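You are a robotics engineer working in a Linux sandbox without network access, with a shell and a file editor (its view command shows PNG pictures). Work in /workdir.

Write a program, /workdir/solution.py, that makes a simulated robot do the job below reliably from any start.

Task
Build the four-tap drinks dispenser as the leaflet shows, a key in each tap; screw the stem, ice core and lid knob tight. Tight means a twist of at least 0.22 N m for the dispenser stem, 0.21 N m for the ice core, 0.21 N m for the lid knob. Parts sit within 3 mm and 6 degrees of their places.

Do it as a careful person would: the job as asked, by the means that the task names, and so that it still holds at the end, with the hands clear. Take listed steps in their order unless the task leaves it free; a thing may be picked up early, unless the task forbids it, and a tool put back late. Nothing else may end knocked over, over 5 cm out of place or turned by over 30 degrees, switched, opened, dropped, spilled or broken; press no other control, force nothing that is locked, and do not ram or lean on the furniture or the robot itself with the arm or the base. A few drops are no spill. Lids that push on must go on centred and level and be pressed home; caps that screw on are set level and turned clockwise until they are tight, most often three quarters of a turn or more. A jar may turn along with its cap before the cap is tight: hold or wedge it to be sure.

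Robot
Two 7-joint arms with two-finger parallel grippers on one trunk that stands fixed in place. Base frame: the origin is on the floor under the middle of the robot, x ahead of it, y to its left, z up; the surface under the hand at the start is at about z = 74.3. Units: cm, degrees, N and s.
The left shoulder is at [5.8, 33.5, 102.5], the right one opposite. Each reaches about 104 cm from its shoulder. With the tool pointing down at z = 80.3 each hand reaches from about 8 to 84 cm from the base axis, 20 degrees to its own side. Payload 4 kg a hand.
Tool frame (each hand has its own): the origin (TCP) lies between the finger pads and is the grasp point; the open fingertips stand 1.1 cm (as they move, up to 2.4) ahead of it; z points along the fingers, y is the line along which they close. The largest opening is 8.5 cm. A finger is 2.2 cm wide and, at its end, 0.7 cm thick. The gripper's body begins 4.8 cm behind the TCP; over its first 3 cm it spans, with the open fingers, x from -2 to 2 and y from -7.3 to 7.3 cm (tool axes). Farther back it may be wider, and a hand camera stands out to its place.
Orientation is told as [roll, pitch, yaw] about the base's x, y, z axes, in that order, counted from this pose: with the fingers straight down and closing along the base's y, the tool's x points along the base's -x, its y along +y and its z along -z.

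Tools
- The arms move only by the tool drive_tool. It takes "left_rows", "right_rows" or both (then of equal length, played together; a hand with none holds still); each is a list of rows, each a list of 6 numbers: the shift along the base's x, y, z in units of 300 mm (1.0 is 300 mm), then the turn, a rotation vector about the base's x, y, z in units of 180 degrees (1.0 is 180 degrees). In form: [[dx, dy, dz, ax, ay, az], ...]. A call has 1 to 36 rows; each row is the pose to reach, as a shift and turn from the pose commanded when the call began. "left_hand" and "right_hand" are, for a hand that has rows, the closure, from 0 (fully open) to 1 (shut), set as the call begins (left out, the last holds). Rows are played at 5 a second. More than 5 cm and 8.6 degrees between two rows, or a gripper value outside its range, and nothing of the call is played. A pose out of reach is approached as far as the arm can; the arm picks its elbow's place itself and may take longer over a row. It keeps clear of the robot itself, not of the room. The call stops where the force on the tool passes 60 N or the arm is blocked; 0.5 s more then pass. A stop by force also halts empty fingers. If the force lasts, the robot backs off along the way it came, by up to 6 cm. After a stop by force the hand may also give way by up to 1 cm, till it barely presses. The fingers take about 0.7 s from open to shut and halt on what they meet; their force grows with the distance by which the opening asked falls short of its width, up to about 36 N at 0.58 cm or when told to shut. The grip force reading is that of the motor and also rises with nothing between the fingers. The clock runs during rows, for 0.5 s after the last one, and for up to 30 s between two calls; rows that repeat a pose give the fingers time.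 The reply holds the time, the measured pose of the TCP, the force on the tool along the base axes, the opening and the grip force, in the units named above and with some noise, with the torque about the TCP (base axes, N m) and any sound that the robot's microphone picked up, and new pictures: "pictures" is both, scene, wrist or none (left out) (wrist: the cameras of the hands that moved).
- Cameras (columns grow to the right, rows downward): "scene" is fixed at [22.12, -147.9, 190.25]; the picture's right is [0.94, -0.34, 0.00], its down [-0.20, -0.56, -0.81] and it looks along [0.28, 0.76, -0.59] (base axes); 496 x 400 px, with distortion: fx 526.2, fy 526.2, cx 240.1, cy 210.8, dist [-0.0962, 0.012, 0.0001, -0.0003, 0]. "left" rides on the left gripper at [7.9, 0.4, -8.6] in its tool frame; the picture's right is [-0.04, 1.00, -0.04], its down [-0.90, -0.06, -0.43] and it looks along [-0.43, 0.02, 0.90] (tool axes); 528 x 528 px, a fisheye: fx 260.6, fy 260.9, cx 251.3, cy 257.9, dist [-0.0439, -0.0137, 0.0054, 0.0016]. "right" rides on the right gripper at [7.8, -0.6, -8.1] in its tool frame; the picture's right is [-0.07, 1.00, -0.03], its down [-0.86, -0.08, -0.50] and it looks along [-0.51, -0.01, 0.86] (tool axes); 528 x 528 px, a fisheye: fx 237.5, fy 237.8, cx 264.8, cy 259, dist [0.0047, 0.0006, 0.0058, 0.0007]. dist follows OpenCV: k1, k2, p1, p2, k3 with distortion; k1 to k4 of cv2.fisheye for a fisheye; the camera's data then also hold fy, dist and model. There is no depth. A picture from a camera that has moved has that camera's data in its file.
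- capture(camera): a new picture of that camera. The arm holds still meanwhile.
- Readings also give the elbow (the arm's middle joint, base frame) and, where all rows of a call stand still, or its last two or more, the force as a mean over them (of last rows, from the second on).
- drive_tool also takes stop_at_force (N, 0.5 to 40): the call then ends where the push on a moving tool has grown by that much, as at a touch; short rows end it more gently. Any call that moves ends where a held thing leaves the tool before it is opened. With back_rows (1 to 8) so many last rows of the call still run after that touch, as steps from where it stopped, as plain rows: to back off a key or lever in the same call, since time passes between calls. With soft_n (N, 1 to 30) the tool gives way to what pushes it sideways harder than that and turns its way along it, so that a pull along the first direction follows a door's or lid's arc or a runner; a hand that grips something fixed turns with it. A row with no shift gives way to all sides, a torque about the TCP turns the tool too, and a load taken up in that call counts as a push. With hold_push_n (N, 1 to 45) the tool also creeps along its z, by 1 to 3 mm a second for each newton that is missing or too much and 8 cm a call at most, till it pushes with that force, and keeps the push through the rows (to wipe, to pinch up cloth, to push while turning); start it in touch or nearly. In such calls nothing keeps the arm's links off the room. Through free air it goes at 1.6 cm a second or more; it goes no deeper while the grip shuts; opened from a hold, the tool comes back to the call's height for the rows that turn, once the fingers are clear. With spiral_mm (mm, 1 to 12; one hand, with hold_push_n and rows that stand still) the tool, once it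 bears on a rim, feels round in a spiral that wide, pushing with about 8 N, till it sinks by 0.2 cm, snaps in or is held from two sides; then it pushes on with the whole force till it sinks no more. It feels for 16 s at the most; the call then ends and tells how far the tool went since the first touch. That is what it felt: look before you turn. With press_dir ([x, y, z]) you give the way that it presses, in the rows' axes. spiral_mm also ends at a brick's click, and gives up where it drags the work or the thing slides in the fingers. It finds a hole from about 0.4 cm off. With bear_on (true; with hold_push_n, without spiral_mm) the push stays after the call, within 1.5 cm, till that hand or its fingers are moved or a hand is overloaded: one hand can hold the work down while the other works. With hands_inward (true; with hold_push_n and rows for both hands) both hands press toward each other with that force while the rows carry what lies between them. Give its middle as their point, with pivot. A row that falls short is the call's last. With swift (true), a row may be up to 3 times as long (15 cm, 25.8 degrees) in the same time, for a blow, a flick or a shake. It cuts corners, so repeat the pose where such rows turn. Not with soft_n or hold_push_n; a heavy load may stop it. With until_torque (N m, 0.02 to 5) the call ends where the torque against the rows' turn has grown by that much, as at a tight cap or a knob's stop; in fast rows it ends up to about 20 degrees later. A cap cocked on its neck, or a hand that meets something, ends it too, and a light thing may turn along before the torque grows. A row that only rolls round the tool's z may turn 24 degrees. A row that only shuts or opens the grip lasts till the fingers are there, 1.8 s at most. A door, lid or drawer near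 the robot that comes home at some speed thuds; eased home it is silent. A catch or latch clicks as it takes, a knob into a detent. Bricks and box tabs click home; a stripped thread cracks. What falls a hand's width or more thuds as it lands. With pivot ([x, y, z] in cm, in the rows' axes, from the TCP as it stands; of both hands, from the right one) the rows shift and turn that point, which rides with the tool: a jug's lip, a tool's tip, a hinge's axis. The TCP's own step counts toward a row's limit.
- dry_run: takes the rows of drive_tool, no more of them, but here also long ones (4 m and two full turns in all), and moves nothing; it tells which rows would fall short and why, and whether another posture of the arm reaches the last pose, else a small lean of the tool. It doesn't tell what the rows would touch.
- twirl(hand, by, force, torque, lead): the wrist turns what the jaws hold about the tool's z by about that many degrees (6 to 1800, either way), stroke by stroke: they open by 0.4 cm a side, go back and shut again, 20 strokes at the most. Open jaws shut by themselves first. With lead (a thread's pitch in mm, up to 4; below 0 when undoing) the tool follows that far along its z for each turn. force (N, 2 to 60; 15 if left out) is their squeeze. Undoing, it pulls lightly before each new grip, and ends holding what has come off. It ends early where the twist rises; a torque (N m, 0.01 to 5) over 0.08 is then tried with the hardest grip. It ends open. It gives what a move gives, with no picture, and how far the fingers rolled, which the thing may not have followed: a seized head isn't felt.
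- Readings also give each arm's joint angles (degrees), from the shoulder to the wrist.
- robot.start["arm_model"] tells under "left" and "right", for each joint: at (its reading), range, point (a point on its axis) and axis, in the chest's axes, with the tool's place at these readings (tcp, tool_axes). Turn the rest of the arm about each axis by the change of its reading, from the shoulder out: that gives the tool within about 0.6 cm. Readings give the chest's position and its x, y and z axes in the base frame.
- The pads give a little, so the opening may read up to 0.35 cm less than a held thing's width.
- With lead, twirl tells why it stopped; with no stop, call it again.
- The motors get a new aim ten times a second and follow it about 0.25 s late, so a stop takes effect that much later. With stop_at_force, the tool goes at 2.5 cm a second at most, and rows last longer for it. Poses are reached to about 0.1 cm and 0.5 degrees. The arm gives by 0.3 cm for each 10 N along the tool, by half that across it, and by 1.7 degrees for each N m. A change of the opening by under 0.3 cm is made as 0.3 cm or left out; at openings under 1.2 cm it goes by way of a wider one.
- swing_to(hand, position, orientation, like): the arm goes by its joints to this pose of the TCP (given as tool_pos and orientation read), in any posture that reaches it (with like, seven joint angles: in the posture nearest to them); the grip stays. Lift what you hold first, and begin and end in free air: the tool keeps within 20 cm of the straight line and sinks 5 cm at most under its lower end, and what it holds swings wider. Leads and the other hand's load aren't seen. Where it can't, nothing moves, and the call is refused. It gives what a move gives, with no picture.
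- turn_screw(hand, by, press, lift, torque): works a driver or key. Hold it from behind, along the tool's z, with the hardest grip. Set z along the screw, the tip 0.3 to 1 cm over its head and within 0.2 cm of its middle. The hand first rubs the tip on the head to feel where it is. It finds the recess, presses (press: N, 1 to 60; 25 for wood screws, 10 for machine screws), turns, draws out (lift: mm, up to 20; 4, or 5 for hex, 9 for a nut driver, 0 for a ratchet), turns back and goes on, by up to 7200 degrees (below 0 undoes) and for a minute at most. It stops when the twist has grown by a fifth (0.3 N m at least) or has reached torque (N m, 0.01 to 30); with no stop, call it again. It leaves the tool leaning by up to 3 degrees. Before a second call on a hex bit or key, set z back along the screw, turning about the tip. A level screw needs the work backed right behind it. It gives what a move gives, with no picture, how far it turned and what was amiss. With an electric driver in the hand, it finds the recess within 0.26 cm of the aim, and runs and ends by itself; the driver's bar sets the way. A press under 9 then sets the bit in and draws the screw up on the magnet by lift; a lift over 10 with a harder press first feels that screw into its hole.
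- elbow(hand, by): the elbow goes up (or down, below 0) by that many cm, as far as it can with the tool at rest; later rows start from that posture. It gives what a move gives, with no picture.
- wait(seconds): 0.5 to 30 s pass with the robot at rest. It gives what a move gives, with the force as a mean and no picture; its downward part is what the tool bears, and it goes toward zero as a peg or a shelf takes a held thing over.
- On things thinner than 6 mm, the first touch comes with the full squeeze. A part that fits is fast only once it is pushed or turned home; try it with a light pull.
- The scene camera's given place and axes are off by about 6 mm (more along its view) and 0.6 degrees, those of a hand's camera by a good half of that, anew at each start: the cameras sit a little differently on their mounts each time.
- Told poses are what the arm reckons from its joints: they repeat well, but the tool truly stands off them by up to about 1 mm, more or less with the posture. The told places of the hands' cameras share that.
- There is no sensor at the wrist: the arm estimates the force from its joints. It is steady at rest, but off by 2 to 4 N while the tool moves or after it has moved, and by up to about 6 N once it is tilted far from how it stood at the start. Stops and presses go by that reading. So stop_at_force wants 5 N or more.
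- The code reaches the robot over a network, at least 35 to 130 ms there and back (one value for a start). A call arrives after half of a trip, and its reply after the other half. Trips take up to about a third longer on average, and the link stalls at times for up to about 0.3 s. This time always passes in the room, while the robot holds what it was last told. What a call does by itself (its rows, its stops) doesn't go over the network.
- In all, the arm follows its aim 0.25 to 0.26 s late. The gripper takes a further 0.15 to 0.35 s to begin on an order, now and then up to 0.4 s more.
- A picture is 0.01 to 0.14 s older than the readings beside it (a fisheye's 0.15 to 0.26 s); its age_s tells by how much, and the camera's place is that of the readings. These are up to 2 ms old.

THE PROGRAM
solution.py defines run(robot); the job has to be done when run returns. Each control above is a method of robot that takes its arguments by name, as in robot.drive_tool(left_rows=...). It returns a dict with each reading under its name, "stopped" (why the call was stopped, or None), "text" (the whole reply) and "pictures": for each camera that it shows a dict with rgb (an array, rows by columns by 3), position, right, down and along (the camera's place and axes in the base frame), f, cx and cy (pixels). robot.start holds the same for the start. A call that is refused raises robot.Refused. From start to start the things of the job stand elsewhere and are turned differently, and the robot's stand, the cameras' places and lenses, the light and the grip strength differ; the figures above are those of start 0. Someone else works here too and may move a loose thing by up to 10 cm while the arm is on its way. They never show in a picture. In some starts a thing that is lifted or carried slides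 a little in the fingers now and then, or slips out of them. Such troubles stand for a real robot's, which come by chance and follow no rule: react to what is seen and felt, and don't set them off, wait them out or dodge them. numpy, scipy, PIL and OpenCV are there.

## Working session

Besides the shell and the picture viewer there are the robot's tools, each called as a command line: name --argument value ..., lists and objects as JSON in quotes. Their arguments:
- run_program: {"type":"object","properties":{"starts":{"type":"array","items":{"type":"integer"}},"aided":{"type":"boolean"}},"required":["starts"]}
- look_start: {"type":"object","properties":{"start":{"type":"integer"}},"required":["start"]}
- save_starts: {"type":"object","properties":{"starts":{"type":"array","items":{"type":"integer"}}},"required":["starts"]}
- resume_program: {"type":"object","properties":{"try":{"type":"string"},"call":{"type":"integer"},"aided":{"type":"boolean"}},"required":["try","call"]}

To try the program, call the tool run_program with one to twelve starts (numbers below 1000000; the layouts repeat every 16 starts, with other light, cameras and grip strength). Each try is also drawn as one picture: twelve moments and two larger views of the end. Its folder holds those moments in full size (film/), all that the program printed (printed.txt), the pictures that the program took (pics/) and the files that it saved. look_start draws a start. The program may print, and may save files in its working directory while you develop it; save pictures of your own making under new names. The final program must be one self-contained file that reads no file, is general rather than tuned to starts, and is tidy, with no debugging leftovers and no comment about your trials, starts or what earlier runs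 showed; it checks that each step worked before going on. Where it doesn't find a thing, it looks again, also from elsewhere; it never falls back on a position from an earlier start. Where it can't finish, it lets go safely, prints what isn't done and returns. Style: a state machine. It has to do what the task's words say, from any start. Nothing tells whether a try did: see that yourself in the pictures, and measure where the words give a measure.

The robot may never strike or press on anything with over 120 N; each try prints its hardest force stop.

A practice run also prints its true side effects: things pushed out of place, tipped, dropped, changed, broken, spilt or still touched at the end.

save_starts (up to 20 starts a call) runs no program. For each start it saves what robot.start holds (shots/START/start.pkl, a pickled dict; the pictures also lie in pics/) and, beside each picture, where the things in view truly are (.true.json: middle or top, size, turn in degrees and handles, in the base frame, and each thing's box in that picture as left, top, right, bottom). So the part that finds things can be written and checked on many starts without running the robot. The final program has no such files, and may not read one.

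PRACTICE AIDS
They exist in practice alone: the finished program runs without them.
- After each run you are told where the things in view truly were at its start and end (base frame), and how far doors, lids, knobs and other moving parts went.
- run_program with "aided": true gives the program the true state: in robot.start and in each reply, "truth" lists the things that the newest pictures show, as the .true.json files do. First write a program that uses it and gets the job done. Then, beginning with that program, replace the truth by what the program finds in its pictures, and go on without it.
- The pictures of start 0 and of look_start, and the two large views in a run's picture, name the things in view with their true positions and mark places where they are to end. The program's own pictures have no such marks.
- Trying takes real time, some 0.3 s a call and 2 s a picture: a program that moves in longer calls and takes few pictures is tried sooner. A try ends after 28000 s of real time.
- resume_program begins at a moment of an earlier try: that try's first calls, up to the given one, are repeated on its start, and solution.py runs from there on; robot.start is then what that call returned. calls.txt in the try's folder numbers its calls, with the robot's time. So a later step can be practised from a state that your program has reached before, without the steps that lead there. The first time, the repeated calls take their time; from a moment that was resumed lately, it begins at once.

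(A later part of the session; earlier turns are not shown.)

View /workdir/pics/m.png

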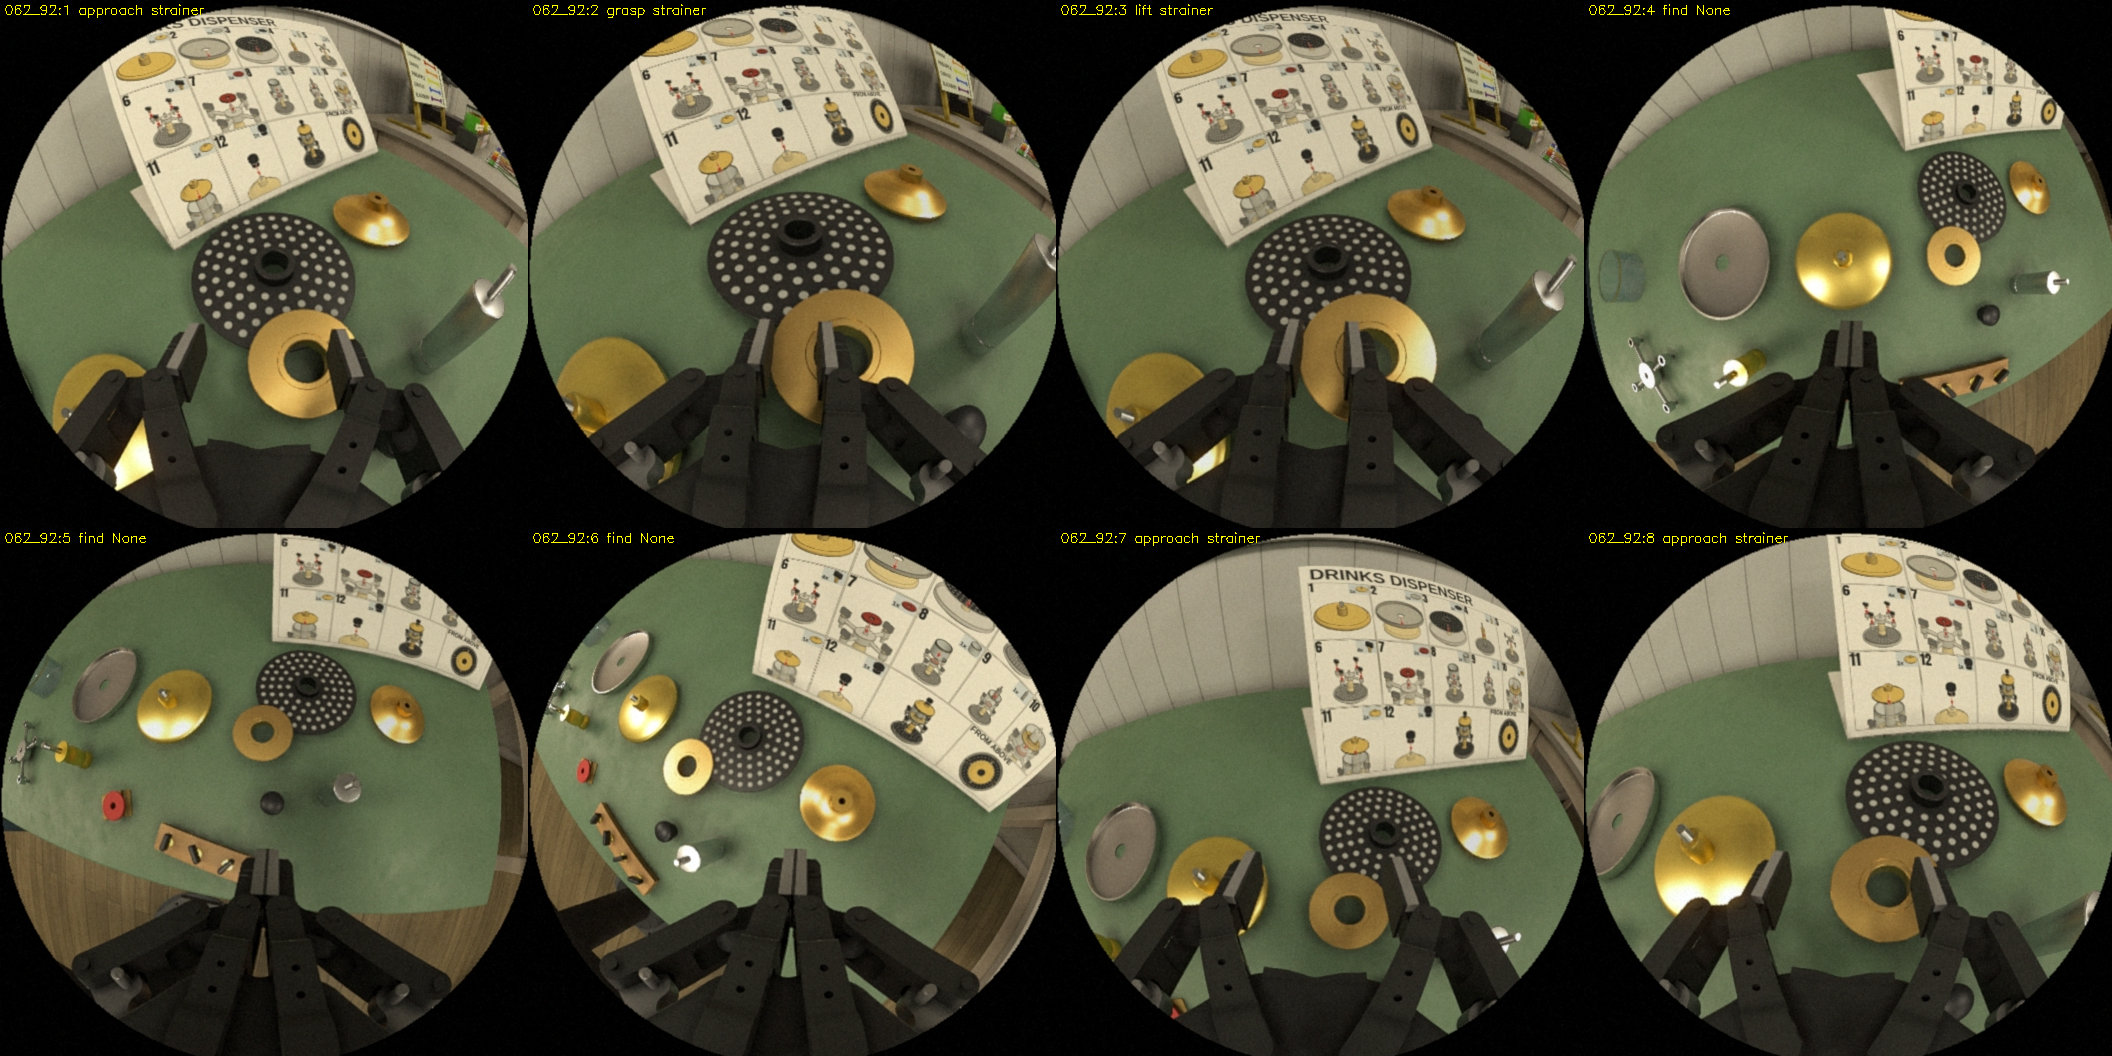

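```bash
cd /workdir; ls; ls dev dev/src; wc -l dev/src/*.py dev/final_060.py; diff -r dev/src dev/src_055 | head -400
```

```text
__pycache__
dev
pics
runs
shots
solution.py
start0
dev:
base.py
build.sh
cal0.py
cal1.py
ev.sh
exp.py
exp1.py
exp10.py
exp2.py
exp3.py
exp4.py
exp5.py
exp6.py
exp7.py
exp8.py
exp9.py
exp_slip.py
final_060.py
harness.py
ins.pkl
ins2.pkl
kg.pkl
lab.py
lg.py
lint.py
mkx.sh
mount0.pkl
o1.txt
p.py
resume.py
s92.pkl
s93.pkl
sol.py
src
src_048
src_054
src_055
sub.py
t_73.py
t_73b.py
t_73c.py
t_73d.py
t_aim.py
t_ax.py
t_bias.py
t_cal.py
t_cock.py
t_cock2.py
t_col.py
t_core.py
t_end.py
t_f.py
t_find.py
t_flip.py
t_flip2.py
t_gz.py
t_in10.py
t_in11.py
t_in12.py
t_in13.py
t_in9.py
t_ins.py
t_ins2.py
t_ins3.py
t_ins4.py
t_ins5.py
t_ins6.py
t_ins7.py
t_ins8.py
t_j2.py
t_j3.py
t_j4.py
t_jolt.py
t_key.py
t_kg.py
t_kg2.py
t_kg3.py
t_kg4.py
t_kg5.py
t_kn.py
t_ky.py
t_lay.py
t_lid.py
t_lid2.py
t_look.py
t_low.py
t_m.py
t_model.py
t_nud.py
t_off.py
t_ortho.py
t_plan.py
t_reg.py
t_reg2.py
t_row.py
t_s.py
t_sb.py
t_sc.py
t_seal.py
t_slot.py
t_st2.py
t_str.py
t_stray.py
t_syn.py
t_th.py
t_tot.py
t_w.py
t_x.py
t_x9.py
t_z.py
throws.py
tq.py
truth.py
v.py
vw.py
x_fast.py
x_lid.py
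x_pan.py
x_screw.py
x_seal.py
x_slip.py
x_survey.py
x_where.py
xbase.py

dev/src:
10_geometry.py
20_camera.py
30_shapes.py
40_fit.py
45_calibrate.py
50_find.py
60_arms.py
70_plan.py
80_machine.py
   179 dev/src/10_geometry.py
    92 dev/src/20_camera.py
   188 dev/src/30_shapes.py
   217 dev/src/40_fit.py
   107 dev/src/45_calibrate.py
   444 dev/src/50_find.py
   234 dev/src/60_arms.py
   378 dev/src/70_plan.py
   517 dev/src/80_machine.py
  2319 dev/final_060.py
  4675 total
diff -r dev/src/10_geometry.py dev/src_055/10_geometry.py
25d24
< UPSIDE_DOWN = np.diag([1.0, -1.0, -1.0, 1.0])
diff -r dev/src/30_shapes.py dev/src_055/30_shapes.py
176c176
<         [(4.1, 0), (4.1, 0.2), (2.03, 0.2), (2.03, 1.5), (1.63, 1.5), (1.63, 0)]), leans=(12, 24, 36, 48, 165, 180)),
---
>         [(4.1, 0.2), (2.03, 0.2), (2.03, 1.5), (1.63, 1.5)])),
diff -r dev/src/50_find.py dev/src_055/50_find.py
117,126d116
< def key_stuck_in(seat, size, views, others):
<     """The key that has jumped up from a seat and leans in the tap's mouth, if the views show such a one."""
<     views = best_views(Thing("key", seat, size), views, 3) or views
<     guesses = [Thing("key", seat @ frame(1.2 * size * UP, turn(18 * heading(way)) @ turn(UP * yaw)), size)
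<                for way, yaw in product(range(0, 360, 45), range(0, 180, 20))]
<     guesses = search(guesses, views, shifts_within(0.36, 0.12, np.eye(3)), others, 3)
<     key = best([locate(guess, views, others) for guess in guesses])
<     return key if key.match > 0.38 and 0.8 < key.at[2] - seat[2, 3] < 2.0 else None
< 
< 
293a284
>             self.lost = [thing for thing in self.lost if thing.kind in self.missing]
317,320d307
<     def at_tap(self, thing):
<         """Whether a thing is a key up at the taps."""
<         return thing.kind == "key" and thing.floor > self.table.z + 10
< 
387d373
<         self.loose = [thing for thing in self.loose if not self.at_tap(thing)]
389,391c375
<             if key := key_stuck_in(seat, self.size, views, hiding):
<                 self.loose.append(key)
<             elif key := key_in(seat, self.size, view, hiding):
---
>             if key := key_in(seat, self.size, view, hiding):
396d379
<         self.lost = [thing for thing in self.lost if thing.kind in self.missing]
diff -r dev/src/70_plan.py dev/src_055/70_plan.py
52d51
< TIPPING_LEAN = 70                                          # stood on its edge like this, the strainer falls upright
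83,86d81
< def overturned(thing):
<     return thing.kind == "strainer" and lean(thing.pose) > 135
< 
< 
104,108d98
<     if overturned(thing):
<         for tilt, side in product((60, 52, -52), (1, -1)):
<             grip = pinch(np.array([tilt / 130, 2.68 * side * size, -1]), 2.8 * size, 0, tilt, math.copysign(1.1, tilt))
<             yield 2.8 * size, UPSIDE_DOWN @ yawed(grip, 15, np.zeros(3)), 0
<         return
154,155c144,146
<     hanging = np.vstack([thing.moved(UPSIDE_DOWN @ thing.pose).pillars() for thing in roof])
<     room = np.minimum(*[clearance(UPSIDE_DOWN @ poses @ frame(-back * UP), balls, hanging) for back in (0, BACK_OFF)])
---
>     flip = frame(rotation=turn([180, 0, 0]))
>     hanging = np.vstack([thing.moved(flip @ thing.pose).pillars() for thing in roof])
>     room = np.minimum(*[clearance(flip @ poses @ frame(-back * UP), balls, hanging) for back in (0, BACK_OFF)])
271c262
<         """Stand a thing on a free spot, or lay it there crosswise to the arm; an overturned one goes on its edge.
---
>         """Stand a thing on a free spot, or lay it there crosswise to the arm.
276,277c267
<         angle, spin = (TIPPING_LEAN, 15) if overturned(thing) else (thing.shape.leans[0] * lying, 360)
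<         model = thing.moved(frame(rotation=turn([angle, 0, 0])))
---
>         model = thing.moved(frame(rotation=turn([thing.shape.leans[0] if lying else 0, 0, 0])))
291,292c281
<             goals = goals[np.abs(goals[:, :3, 2] @ heading(bearing(spot - arm.shoulder))) < 0.4]
<             move = self.transfer(thing, np.vstack([goals @ turning for turning in yawed(frame(), spin)]))
---
>             move = self.transfer(thing, goals[np.abs(goals[:, :3, 2] @ heading(bearing(spot - arm.shoulder))) < 0.4])
375c364
<         move = self.set_aside(thing, onward=not overturned(thing)) or self.unblock(thing)
---
>         move = self.set_aside(thing, onward=True) or self.unblock(thing)
diff -r dev/src/80_machine.py dev/src_055/80_machine.py
44d43
<     TIP = auto()
263c262
<         if (self.shaken and step.kind != "key") or any(map(scene.at_tap, scene.lost)):
---
>         if self.shaken and step.kind != "key":
432,439c431
<         return State.TIP if round(lean(self.move.goal)) == TIPPING_LEAN else State.CHECK
< 
<     def tip(self):
<         """Draw the fingers slowly from under a part that stands on its edge, so that it sinks flat; then look."""
<         arm, away = self.arm, heading(bearing(-self.arm.aim[:3, 2]))
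<         self.scene.lose(self.move.thing)
<         arm.go([self.raised(shifted(arm.aim, distance * away), 0) for distance in np.linspace(0.3, 9, 30)])
<         return State.PLAN
---
>         return State.CHECK
```

```bash
cd /workdir; cat dev/src/70_plan.py
```

```text
# ---------------------------------------------------------------- the leaflet

@dataclass(frozen=True)
class Part:
    """How a kind of part is held and where it goes, at the nominal size."""
    kind: str
    seat: float          # its bottom over the table once it is in place
    entry: float         # its bottom over the table where it can first catch on the way down
    support: str         # the built part by which it is aimed
    width: float         # what the fingers close on
    tips: float          # how far over its bottom the fingertips stay
    tilt: float = 45.0   # how far the hand may be tilted as it sets the part in
    rim: float = 0.0     # the radius at which it is pinched by its wall
    waist: tuple = ()    # when it lies: how far along it is taken, and its width there
    twist: float = 0.0   # N m to which it is screwed
    proof: float = 9.0   # by how many degrees the hand is wound up to prove that twist
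    weight: float = 3.0  # N
    rub: int = 0         # after so many misses it is rubbed round where it catches, till it sinks
    stir: float = 0.0    # the radius at which it is led round as it sinks into a rim
    offers: int = 8      # after so many misses it is put back and taken anew
    slack: float = 0.85  # a touch nearer to its seat than this means that it has gone in
    stop: float = -0.6   # how far over its seat the hand stops at the latest; it drops the rest of the way
    play: tuple = (0, 0, 1.3, 0, 15, 0)   # how it can slide and swing in the fingers


NEVER = 99
LEAFLET = [
    Part("foot", 0.0, 1.0, "", 2.26, 1.75, weight=14.8, rub=NEVER),
    Part("drip pan", 1.55, 5.4, "foot", 0.45, 0.38, tilt=38, rim=8.15, rub=NEVER, play=(0, 0, 0, 8, 8, 8)),
    Part("drip grid", 1.85, 5.4, "foot", 3.6, 1.3),
    Part("stem", 4.07, 5.4, "foot", 3.39, 5.7, tilt=0, waist=(4.1, 3.0), twist=0.22),
    Part("tap ring", 9.6, 13.85, "stem", 4.82, 1.8),
    *[Part("key", 11.5, 13.2, "tap ring", 0.75, 2.15, tilt=30, waist=(2.85, 2.44), rub=NEVER, slack=1.35,
           play=(0,) * 6)] * 4,
    Part("seal", 13.2, 15.65, "tap ring", 4.52, 0.03, tilt=20, rub=4, slack=0.7, stop=0.3),
    Part("globe", 13.7, 15.65, "stem", 0.69, 5.6, tilt=50, rim=4.6, rub=NEVER, play=(0, 0, 1.3, 0, 8, 8)),
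    Part("ice core", 14.2, 15.65, "stem", 3.03, 6.2, tilt=0, waist=(5.0, 3.0), twist=0.21, proof=6.0),
    Part("strainer", 14.2, 26.1, "ice core", 4.11, 0.45, tilt=0, rub=NEVER, slack=6.35, stop=4.9),
    Part("lid", 21.23, 26.1, "ice core", 2.64, 2.55, rub=NEVER, stir=0.27, offers=4, slack=0.22),
    Part("knob", 24.97, 26.1, "ice core", 3.0, 1.0, tilt=0, waist=(2.15, 3.0), twist=0.21),
]
PARTS = {part.kind: part for part in LEAFLET}


# ---------------------------------------------------------------- planning

TILTS = (0, 10, 20, 30, 38, 45, 50)
SIDE_GRIPS = [(1.2, 0), (0.4, 0), (0.4, 25), (0.4, -25)]   # how far past a lying part's axis, and how far round it
END_GRIP_TILTS = (-20, -10, 0, 45)                         # for a key that has to go in beside the globe
LOW_TILTS = (-60, -50, -40, -30, -10, 15, 40, 50, 60)      # for a key that lies in a tight spot
BACK_OFF = 3.5                                             # how far the hand first draws back from under the taps
TIPPING_LEAN = 70                                          # stood on its edge like this, the strainer falls upright
OPENING, NARROW_OPENING, NUDGE_GAP = 1.8, 0.8, 0.7
UNWORKABLE = 1000.0


@dataclass
class Transfer:
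    """One arm's carrying of one part, to its seat or to a spot on the table."""
    arm: Arm
    thing: Thing
    width: float
    opening: float            # how much wider than the part the fingers come down
    grip: np.ndarray          # the tool's pose in the part's frame
    to_seat: bool
    cost: float
    goal: np.ndarray = None   # the part's pose when it is set down
    drawn: bool = False       # it is slid along the table

    @property
    def works(self):
        return self.cost < UNWORKABLE


def cheapest(moves):
    return min(moves, key=lambda move: move.cost)


def lies(thing):
    return bool(PARTS[thing.kind].waist) and lean(thing.pose) > 45


def overturned(thing):
    return thing.kind == "strainer" and lean(thing.pose) > 135


def pinch(point, width, yaw, tilt, across):
    """The tool's pose with its fingertips down at a point's level, and the point so far off their middle."""
    rise = (1.1 - abs(across)) * abs(math.sin(math.radians(tilt)))
    return frame(point + rise * UP, tool_axes(yaw, tilt)) @ frame([across, 0, -fingertip(width)])


def grips(thing, most_tilt):
    """The ways to hold a thing: its width there, an array of like tool poses in its frame, and a cost."""
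    part, size, folds = PARTS[thing.kind], thing.size, thing.shape.folds
    if lies(thing):
        point, width = thing.point(part.waist[0] * UP), part.waist[1] * size
        for (depth, roll), tilt, side in product(SIDE_GRIPS[:1 if folds else None], range(-50, 51, 10), (90, -90)):
            tips = point - min(depth, point[2] - thing.floor - 0.1) * UP
            pose = pinch(tips, width, bearing(thing.pose[:3, 0]) + side, tilt, np.clip(tilt / 40, -1.1, 1.1))
            pose = turned(pose, roll * thing.pose[:3, 2], point)
            yield width, np.linalg.inv(thing.pose) @ pose[None], (depth < 1) * (4 + abs(tilt) / 5)
        return
    if overturned(thing):
        for tilt, side in product((60, 52, -52), (1, -1)):
            grip = pinch(np.array([tilt / 130, 2.68 * side * size, -1]), 2.8 * size, 0, tilt, math.copysign(1.1, tilt))
            yield 2.8 * size, UPSIDE_DOWN @ yawed(grip, 15, np.zeros(3)), 0
        return
    tilts = {sign * tilt for tilt in TILTS for sign in (1, -1 if lean(thing.pose) > 4 else 1) if tilt <= most_tilt}
    for tilt, side in product(sorted(tilts), (1, -1) if part.rim else (0,)):
        grip = pinch(size * np.array([0, side * part.rim, part.tips]), size * part.width, 45 * (folds == 4), tilt,
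                     0 if part.rim else np.clip(tilt / 45, -0.55, 0.55))
        yield size * part.width, yawed(grip, 360 / (folds or 24), np.zeros(3)), 0
    for tilt in END_GRIP_TILTS if thing.kind == "key" else ():
        width = size * part.waist[1]
        yield width, yawed(pinch(size * part.tips * UP, width, 90, tilt, 0.55), 180, np.zeros(3)), 40


def low_grips(key):
    """The ways to fish a lying key out of a tight spot: by its blade or from end to end, and also askew."""
    spans = [(*PARTS["key"].waist, 90), (key.shape.height / 2, key.shape.height, 0)]
    for (along, width, yaw), skew, tilt, side in product(spans, range(-30, 31, 15), LOW_TILTS, (0, 180)):
        tips, width = np.r_[key.point(along * UP)[:2], key.floor + 0.1], width * key.size
        pose = pinch(tips, width, bearing(key.pose[:3, 0]) + yaw + skew + side, tilt, np.clip(tilt / 40, -1.1, 1.1))
        yield width, np.linalg.inv(key.pose) @ pose[None], (90 - yaw) / 20 + abs(skew) / 3


def excess(value, start, scale):
    """A cost that is 0 up to start, and 1 at a distance of scale beyond it."""
    return np.maximum((value - start) / scale, 0) ** 2


def strain(arm, poses, lift, weight, balls, pillars, floor):
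    """What it costs the arm to stand at each of the poses, over a floor, and to rise from there."""
    burden = arm.burden(poses, weight)
    lowest = (poses[:, 2, :3] @ balls[:, :3].T + poses[:, 2, 3:] - balls[:, 3] - 0.8 * (balls[:, 2] < -4)).min(1)
    cost = excess(burden, EASY_BURDEN, 1.5) + 1.5 * (1 + poses[:, 2, 2])
    cost += UNWORKABLE * ((burden > FULL_BURDEN) | (lowest < floor - 0.1) | (poses[:, 2, 2] > -0.42))
    for rise in (lift, 0):
        reach, forearm, bend, roll = arm.posture(frame(rise * UP) @ poses)
        cost += excess(reach, 66, 4) + excess(reach, 42, -6) + excess(bend, 35, -15) + excess(bend, 95, 12)
        cost += 0.3 * (roll / 100) ** 2 + excess(np.abs(roll), 115, 20)
        cost += UNWORKABLE * ((reach > FULL_REACH) | (bend < 12) | (bend > 110) | (np.abs(roll) > ROLL_LIMIT))
    pillars = pillars - [0, 0, 0, 2] * (pillars[:, 3:] < floor + 0.3)
    for n in np.nonzero(cost < UNWORKABLE)[0]:
        limb = [np.r_[-WRIST_BACK * UP - k * forearm[n] @ poses[n, :3, :3], 5.0] for k in (7, 14, 21)]
        room = clearance(poses[n:n + 1], np.vstack([balls, limb]), pillars)[0]
        cost[n] += excess(room, 1.6, -0.7) + UNWORKABLE * (room < 0.2)
    return cost


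def stooping(poses, balls, roof):
    """What it costs the hand to stand at each of the poses under some things, and to draw back from there."""
    hanging = np.vstack([thing.moved(UPSIDE_DOWN @ thing.pose).pillars() for thing in roof])
    room = np.minimum(*[clearance(UPSIDE_DOWN @ poses @ frame(-back * UP), balls, hanging) for back in (0, BACK_OFF)])
    return excess(room, 1.6, -0.5) + UNWORKABLE * (room < 0.3)


class Planner:
    """Chooses the building site, and for each part an arm, a grip and, if need be, a stop on the way."""

    def __init__(self, scene, arms):
        self.scene, self.arms, self.site = scene, arms, None
        self.failed = []   # tool poses at which a grasp has come to nothing

    def seats(self, kind):
        """Where the next part of this kind may go."""
        scene, support = self.scene, self.scene.named(PARTS[kind].support)
        if kind == "key":
            return [seat for seat in scene.key_seats if all(apart(seat, thing.pose) > 2 for thing in scene.built)]
        return [frame([*(support.at if support else self.site)[:2], scene.table.z + PARTS[kind].seat * scene.size])]

    def goals(self, kind):
        """An array of the seats, each turned in every way that is allowed."""
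        return np.vstack([yawed(seat, 180 if kind == "key" else 15) for seat in self.seats(kind)])

    def seated(self, thing):
        """Whether a part sits in its seat."""
        return (lean(thing.pose) < (2.5 if thing.kind == "lid" else 4)
                and any(np.linalg.norm(thing.at - seat[:3, 3]) < 0.4 for seat in self.seats(thing.kind)))

    def transfer(self, thing, goals=None, to_seat=False, without=()):
        """The cheapest way to carry a thing in one go to one of some goals. Without goals, only to take hold of it."""
        scene, part, moves = self.scene, PARTS[thing.kind], []
        under = [other for other in scene.built if to_seat and LEAFLET.index(PARTS[other.kind]) <= LEAFLET.index(part)]
        beside, roof = scene.pillars([thing, *without, *under]), scene.roof(thing)
        around = beside if to_seat and apart(thing.pose, goals[0]) < 1 else scene.pillars([thing, *without, *roof])
        lift = max([5.0] + [other.top[2] + 1 - goals[0, 2, 3] for other in under])
        weight = 0 if goals is None else part.weight * scene.size ** 3
        fished = thing.kind == "key" and lies(thing) and (goals is None or lean(goals[0]) > 45)
        ways = low_grips(thing) if fished else grips(thing, part.tilt if to_seat else TILTS[-1])
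        for arm, opening, (width, holds, extra) in product(self.arms, (OPENING, NARROW_OPENING), ways):
            balls, starts = hand_balls(round(width + opening, 1)), thing.pose @ holds
            costs = strain(arm, starts, 5.0, weight, balls, around, thing.floor) + extra + 5 * (OPENING - opening)
            if roof and costs.min() < UNWORKABLE:
                costs += stooping(starts, balls, roof)
            for pose in self.failed:
                costs += 4 * (np.linalg.norm((starts - pose) * [1, 1, 1, 0.2], axis=(1, 2)) < 1)
            move = Transfer(arm, thing, width, opening, holds[costs.argmin()], to_seat, costs.min())
            if goals is not None and move.works:
                costs = strain(arm, goals @ move.grip, lift, weight, balls, beside, scene.table.z)
                costs += np.abs(arm.posture(goals @ move.grip)[3] - arm.posture(thing.pose @ move.grip)[3]) / 150
                move.goal, move.cost = goals[costs.argmin()], move.cost + costs.min()
            moves.append(move)
        return cheapest(moves)

    def key_moves(self):
        """The moves of the cheapest way to share out the waiting keys among the empty taps."""
        seats = self.seats("key")
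        moves = [[self.transfer(key, yawed(seat, 180), True) for seat in seats] for key in self.scene.waiting("key")]
        sharings = [[row[n] for row, n in zip(moves, order)] for order in permutations(range(len(seats)), len(moves))]
        return min(sharings, key=lambda sharing: sum(move.cost for move in sharing))

    def to_seat(self, thing):
        """The cheapest way to a part's seat; for the tap ring, with what the keys will cost then."""
        if thing.kind != "tap ring":
            return self.transfer(thing, self.goals(thing.kind), True)
        seat = self.seats(thing.kind)[0]
        moves = [self.transfer(thing, yawed(turned(seat, UP * yaw), 90), True) for yaw in range(0, 90, 15)]
        for move in moves:
            if move.works:
                later = Planner(self.scene.with_built(thing, move.goal), self.arms)
                move.cost += sum(min(key.cost, 60) for key in later.key_moves()) / 4
        return cheapest(moves)

    def overreach(self, arm, kind, points, height, tilt):
        """Roughly, the wrist's distance beyond easy reach with a part's bottom at a height over the points."""
        part = PARTS[kind]
        sine, cosine = math.sin(math.radians(tilt)), math.cos(math.radians(tilt))
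        length = WRIST_BACK + fingertip(part.width)
        gain = length * sine * (0.7 if SHAPES[kind].folds else 1)
        level = np.linalg.norm(points[..., :2] - arm.shoulder[:2], axis=-1) - gain
        rise = self.scene.table.z + (height + part.tips) * self.scene.size + length * cosine - arm.shoulder[2]
        return np.hypot(level, rise) - EASY_REACH

    def best_site(self):
        """The spot to build on: within reach for every step, and with few parts to clear out of the way."""
        scene, foot = self.scene, self.scene.named("foot")
        spots = np.vstack([foot.at, level_grid((42, -62), (76, 62), 1.0, scene.table.z).reshape(-1, 3)])
        cost = 0.01 * np.linalg.norm(spots - foot.at, axis=1) + 0.5 * (np.arange(len(spots)) > 0)
        cost += excess(scene.table.margin(spots), 9.5, -2) ** 2 + excess(room_at(spots, scene.leaflet), 16, -2)
        for thing in scene.fixtures + [thing for thing in scene.loose if thing is not foot]:
            room = room_at(spots, thing.pillars()) / scene.size
            if thing.kind in ("key block", "seal rest", "key"):
                cost += excess(room, {"key block": 10.2, "seal rest": 8.8, "key": 13.5}[thing.kind], -1.3) ** 2
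            else:
                cost += np.minimum(excess(room, self.room_needed(thing) + 2, -2), 1.2)
        top = 0
        for part in dict.fromkeys(LEAFLET):
            thing, ways = scene.named(part.kind), []
            for arm in self.arms:
                relay = thing is not None and self.overreach(arm, part.kind, thing.at, 5, part.tilt) > 1.5
                beyond = self.overreach(arm, part.kind, spots, top + 1, part.tilt) + TAP_RADIUS * (part.kind == "key")
                ways.append(excess(beyond, -1, 3) ** 2 + relay * (UNWORKABLE if part.kind == "key" else 1.2))
            cost += np.min(ways, axis=0)
            top = max(top, part.seat + SHAPES[part.kind].height)
        return spots[cost.argmin()]

    @staticmethod
    def room_needed(thing):
        """How far from the dispenser's axis a waiting part has to keep."""
        return {"drip pan": 7.7, "drip grid": 9.4, "stem": 9.6, "seal": 9.6}.get(thing.kind, 10.4)

    def in_the_way(self, thing):
        """Whether a waiting part stands too near the site, or has fallen over or onto something."""
        return thing.kind != "key" and (
            room_at(self.site, thing.pillars()) < self.room_needed(thing) * thing.size or lean(thing.pose) > 4
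            or (thing.floor > self.scene.table.z + 0.3 and thing.kind != "seal"))

    def set_aside(self, thing, onward=False, lying=False):
        """Stand a thing on a free spot, or lay it there crosswise to the arm; an overturned one goes on its edge.

        With onward, the spot is one from which it can then be taken to its seat.
        """
        scene, site, part = self.scene, self.site, PARTS[thing.kind]
        angle, spin = (TIPPING_LEAN, 15) if overturned(thing) else (thing.shape.leans[0] * lying, 360)
        model = thing.moved(frame(rotation=turn([angle, 0, 0])))
        spots = level_grid((42, -70), (86, 70), 1.5, scene.table.z).reshape(-1, 3)
        arm = min(self.arms, key=lambda arm: np.linalg.norm(site - arm.shoulder))
        distance = np.linalg.norm(spots - thing.at, axis=1)
        room, margin = room_at(spots, scene.pillars([thing])), scene.table.margin(spots)
        cost = 0.03 * distance + excess(distance, 6, -2) + excess(margin, model.radius + 5, -2)
        cost += excess(room, max(model.radius + 3, 8), -2.5) ** 2
        cost += excess(np.linalg.norm(spots - site, axis=1), 15 + model.radius, -2)
        cost += excess(self.overreach(arm, part.kind, spots, 5, 0 if lying else part.tilt / 2), -3, 3)
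        cost += UNWORKABLE * ((np.minimum(room, margin) < model.radius + 1) | (not self.transfer(thing).works))
        moves = []
        while cost.min() < UNWORKABLE and len(moves) < 25 and not any(move.cost < 5 + len(moves) for move in moves):
            spot = spots[cost.argmin()]
            goals = yawed(model.resting(spot).pose, 15, spot)
            goals = goals[np.abs(goals[:, :3, 2] @ heading(bearing(spot - arm.shoulder))) < 0.4]
            move = self.transfer(thing, np.vstack([goals @ turning for turning in yawed(frame(), spin)]))
            if (onward or thing.kind == "key") and move.works:
                later = self.transfer(thing.moved(move.goal), self.goals(thing.kind), True, [thing]).cost
                move.cost += later if onward else min(later, 50)
            move.cost += cost.min()
            moves.append(move)
            cost[np.linalg.norm(spots - spot, axis=1) < 6] = UNWORKABLE
        if moves and cheapest(moves).works:
            return cheapest(moves)
        return self.set_aside(thing, lying=True) if lies(thing) and not lying else None

    def neighbours(self, thing):
        """The parts near a thing that can be set aside."""
        return [other for other in self.scene.loose
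                if other is not thing and other.kind != "key" and apart(other.pose, thing.pose) < 22]

    def unblock(self, thing, seats=None):
        """Carry off a neighbour that keeps the hand from a thing, or from a grip that suits one of some seats."""
        def works(*without):
            return self.transfer(thing, seats, seats is not None, without).works

        others = self.neighbours(thing)
        if works() or not works(*others):
            return None
        others.sort(key=lambda other: (not works(other), apart(other.pose, thing.pose)))
        return next(filter(None, map(self.set_aside, others)), None)

    def draw_nearer(self, thing):
        """Slide a thing toward the shoulder that cannot lift it from so far, or first clear its way."""
        move, radius = self.transfer(thing), thing.radius + 0.8
        if not move.works:
            return None
        inward, pillars = bearing(move.arm.shoulder - thing.at), self.scene.pillars([thing])
        way = max((thing.at + np.outer([1.5, 3], heading(inward + angle)) for angle in (0, -25, 25, -50, 50)),
                  key=lambda points: min(room_at(points, pillars).min(), radius))
        if room_at(way, pillars).min() >= radius:
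            return replace(move, goal=frame(way[-1], thing.pose[:3, :3]), drawn=True)
        others = [other for other in self.neighbours(thing) if room_at(way, other.pillars()).min() < radius]
        return next(filter(None, map(self.set_aside, others)), None)

    def next_key(self):
        """The next move that brings a key nearer to a tap."""
        moves = self.key_moves()
        move = min(moves, key=lambda move: (not move.works, np.linalg.norm((move.thing.at - self.site)[:2])))
        if lies(move.thing) and self.scene.roof(move.thing):
            return self.set_aside(move.thing, lying=True) or self.unblock(move.thing)
        if move.works:
            return move
        return self.unblock(move.thing, self.goals("key")) or self.set_aside(move.thing, onward=True)

    def nudges(self, askew):
        """For each askew key within reach: an arm, and the poses through which the sides of its fingers square it.

        They first brush past the blade's outer end, then press on its face, and draw back.
        """
        nudges, scene = [], self.scene
        for key, seat in askew:
            face, inward = key.moved(seat).point([0, -0.33, 2.75]), seat[:3, 1]
            poses = np.array([turned(pinch(face, NUDGE_GAP, bearing(-side * inward), side * tilt, -1.1 * side),
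                                     slant * inward, face)
                              for side, tilt, slant in product((1, -1), (-3, *TILTS), range(-24, 25, 8))])
            costs = np.array([strain(arm, poses, 5.0, 0, hand_balls(NUDGE_GAP), scene.pillars([key]), scene.table.z)
                              for arm in self.arms])
            if costs.min() < UNWORKABLE:
                arm, pose = self.arms[costs.min(1).argmin()], poses[costs.min(0).argmin()]
                aside = math.copysign(2.0, np.prod(key.pose[:3, 0] @ seat[:3, :2]))
                steps = [(aside, -0.55), (0, -0.55), (0, 0.2), (0, -1.0)]
                nudges.append((arm, [shifted(pose, seat[:3, :2] @ step) for step in steps]))
        return nudges

    def advance(self, kind):
        """The next move that brings a waiting part of this kind nearer to its seat."""
        scene = self.scene
        if scene.built or self.site is None:
            self.site = scene.built[0].at if scene.built else self.best_site()
        for thing in sorted(scene.loose, key=lambda thing: -thing.top[2]):
            if thing.kind != kind and self.in_the_way(thing) and (move := self.set_aside(thing) or self.unblock(thing)):
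                return move
        if kind == "key":
            return self.next_key()
        thing = scene.waiting(kind)[0]
        if lean(thing.pose) < 4 and (move := self.to_seat(thing)).works:
            return move
        move = self.set_aside(thing, onward=not overturned(thing)) or self.unblock(thing)
        return self.draw_nearer(thing) if move is None and kind == "foot" else move
```

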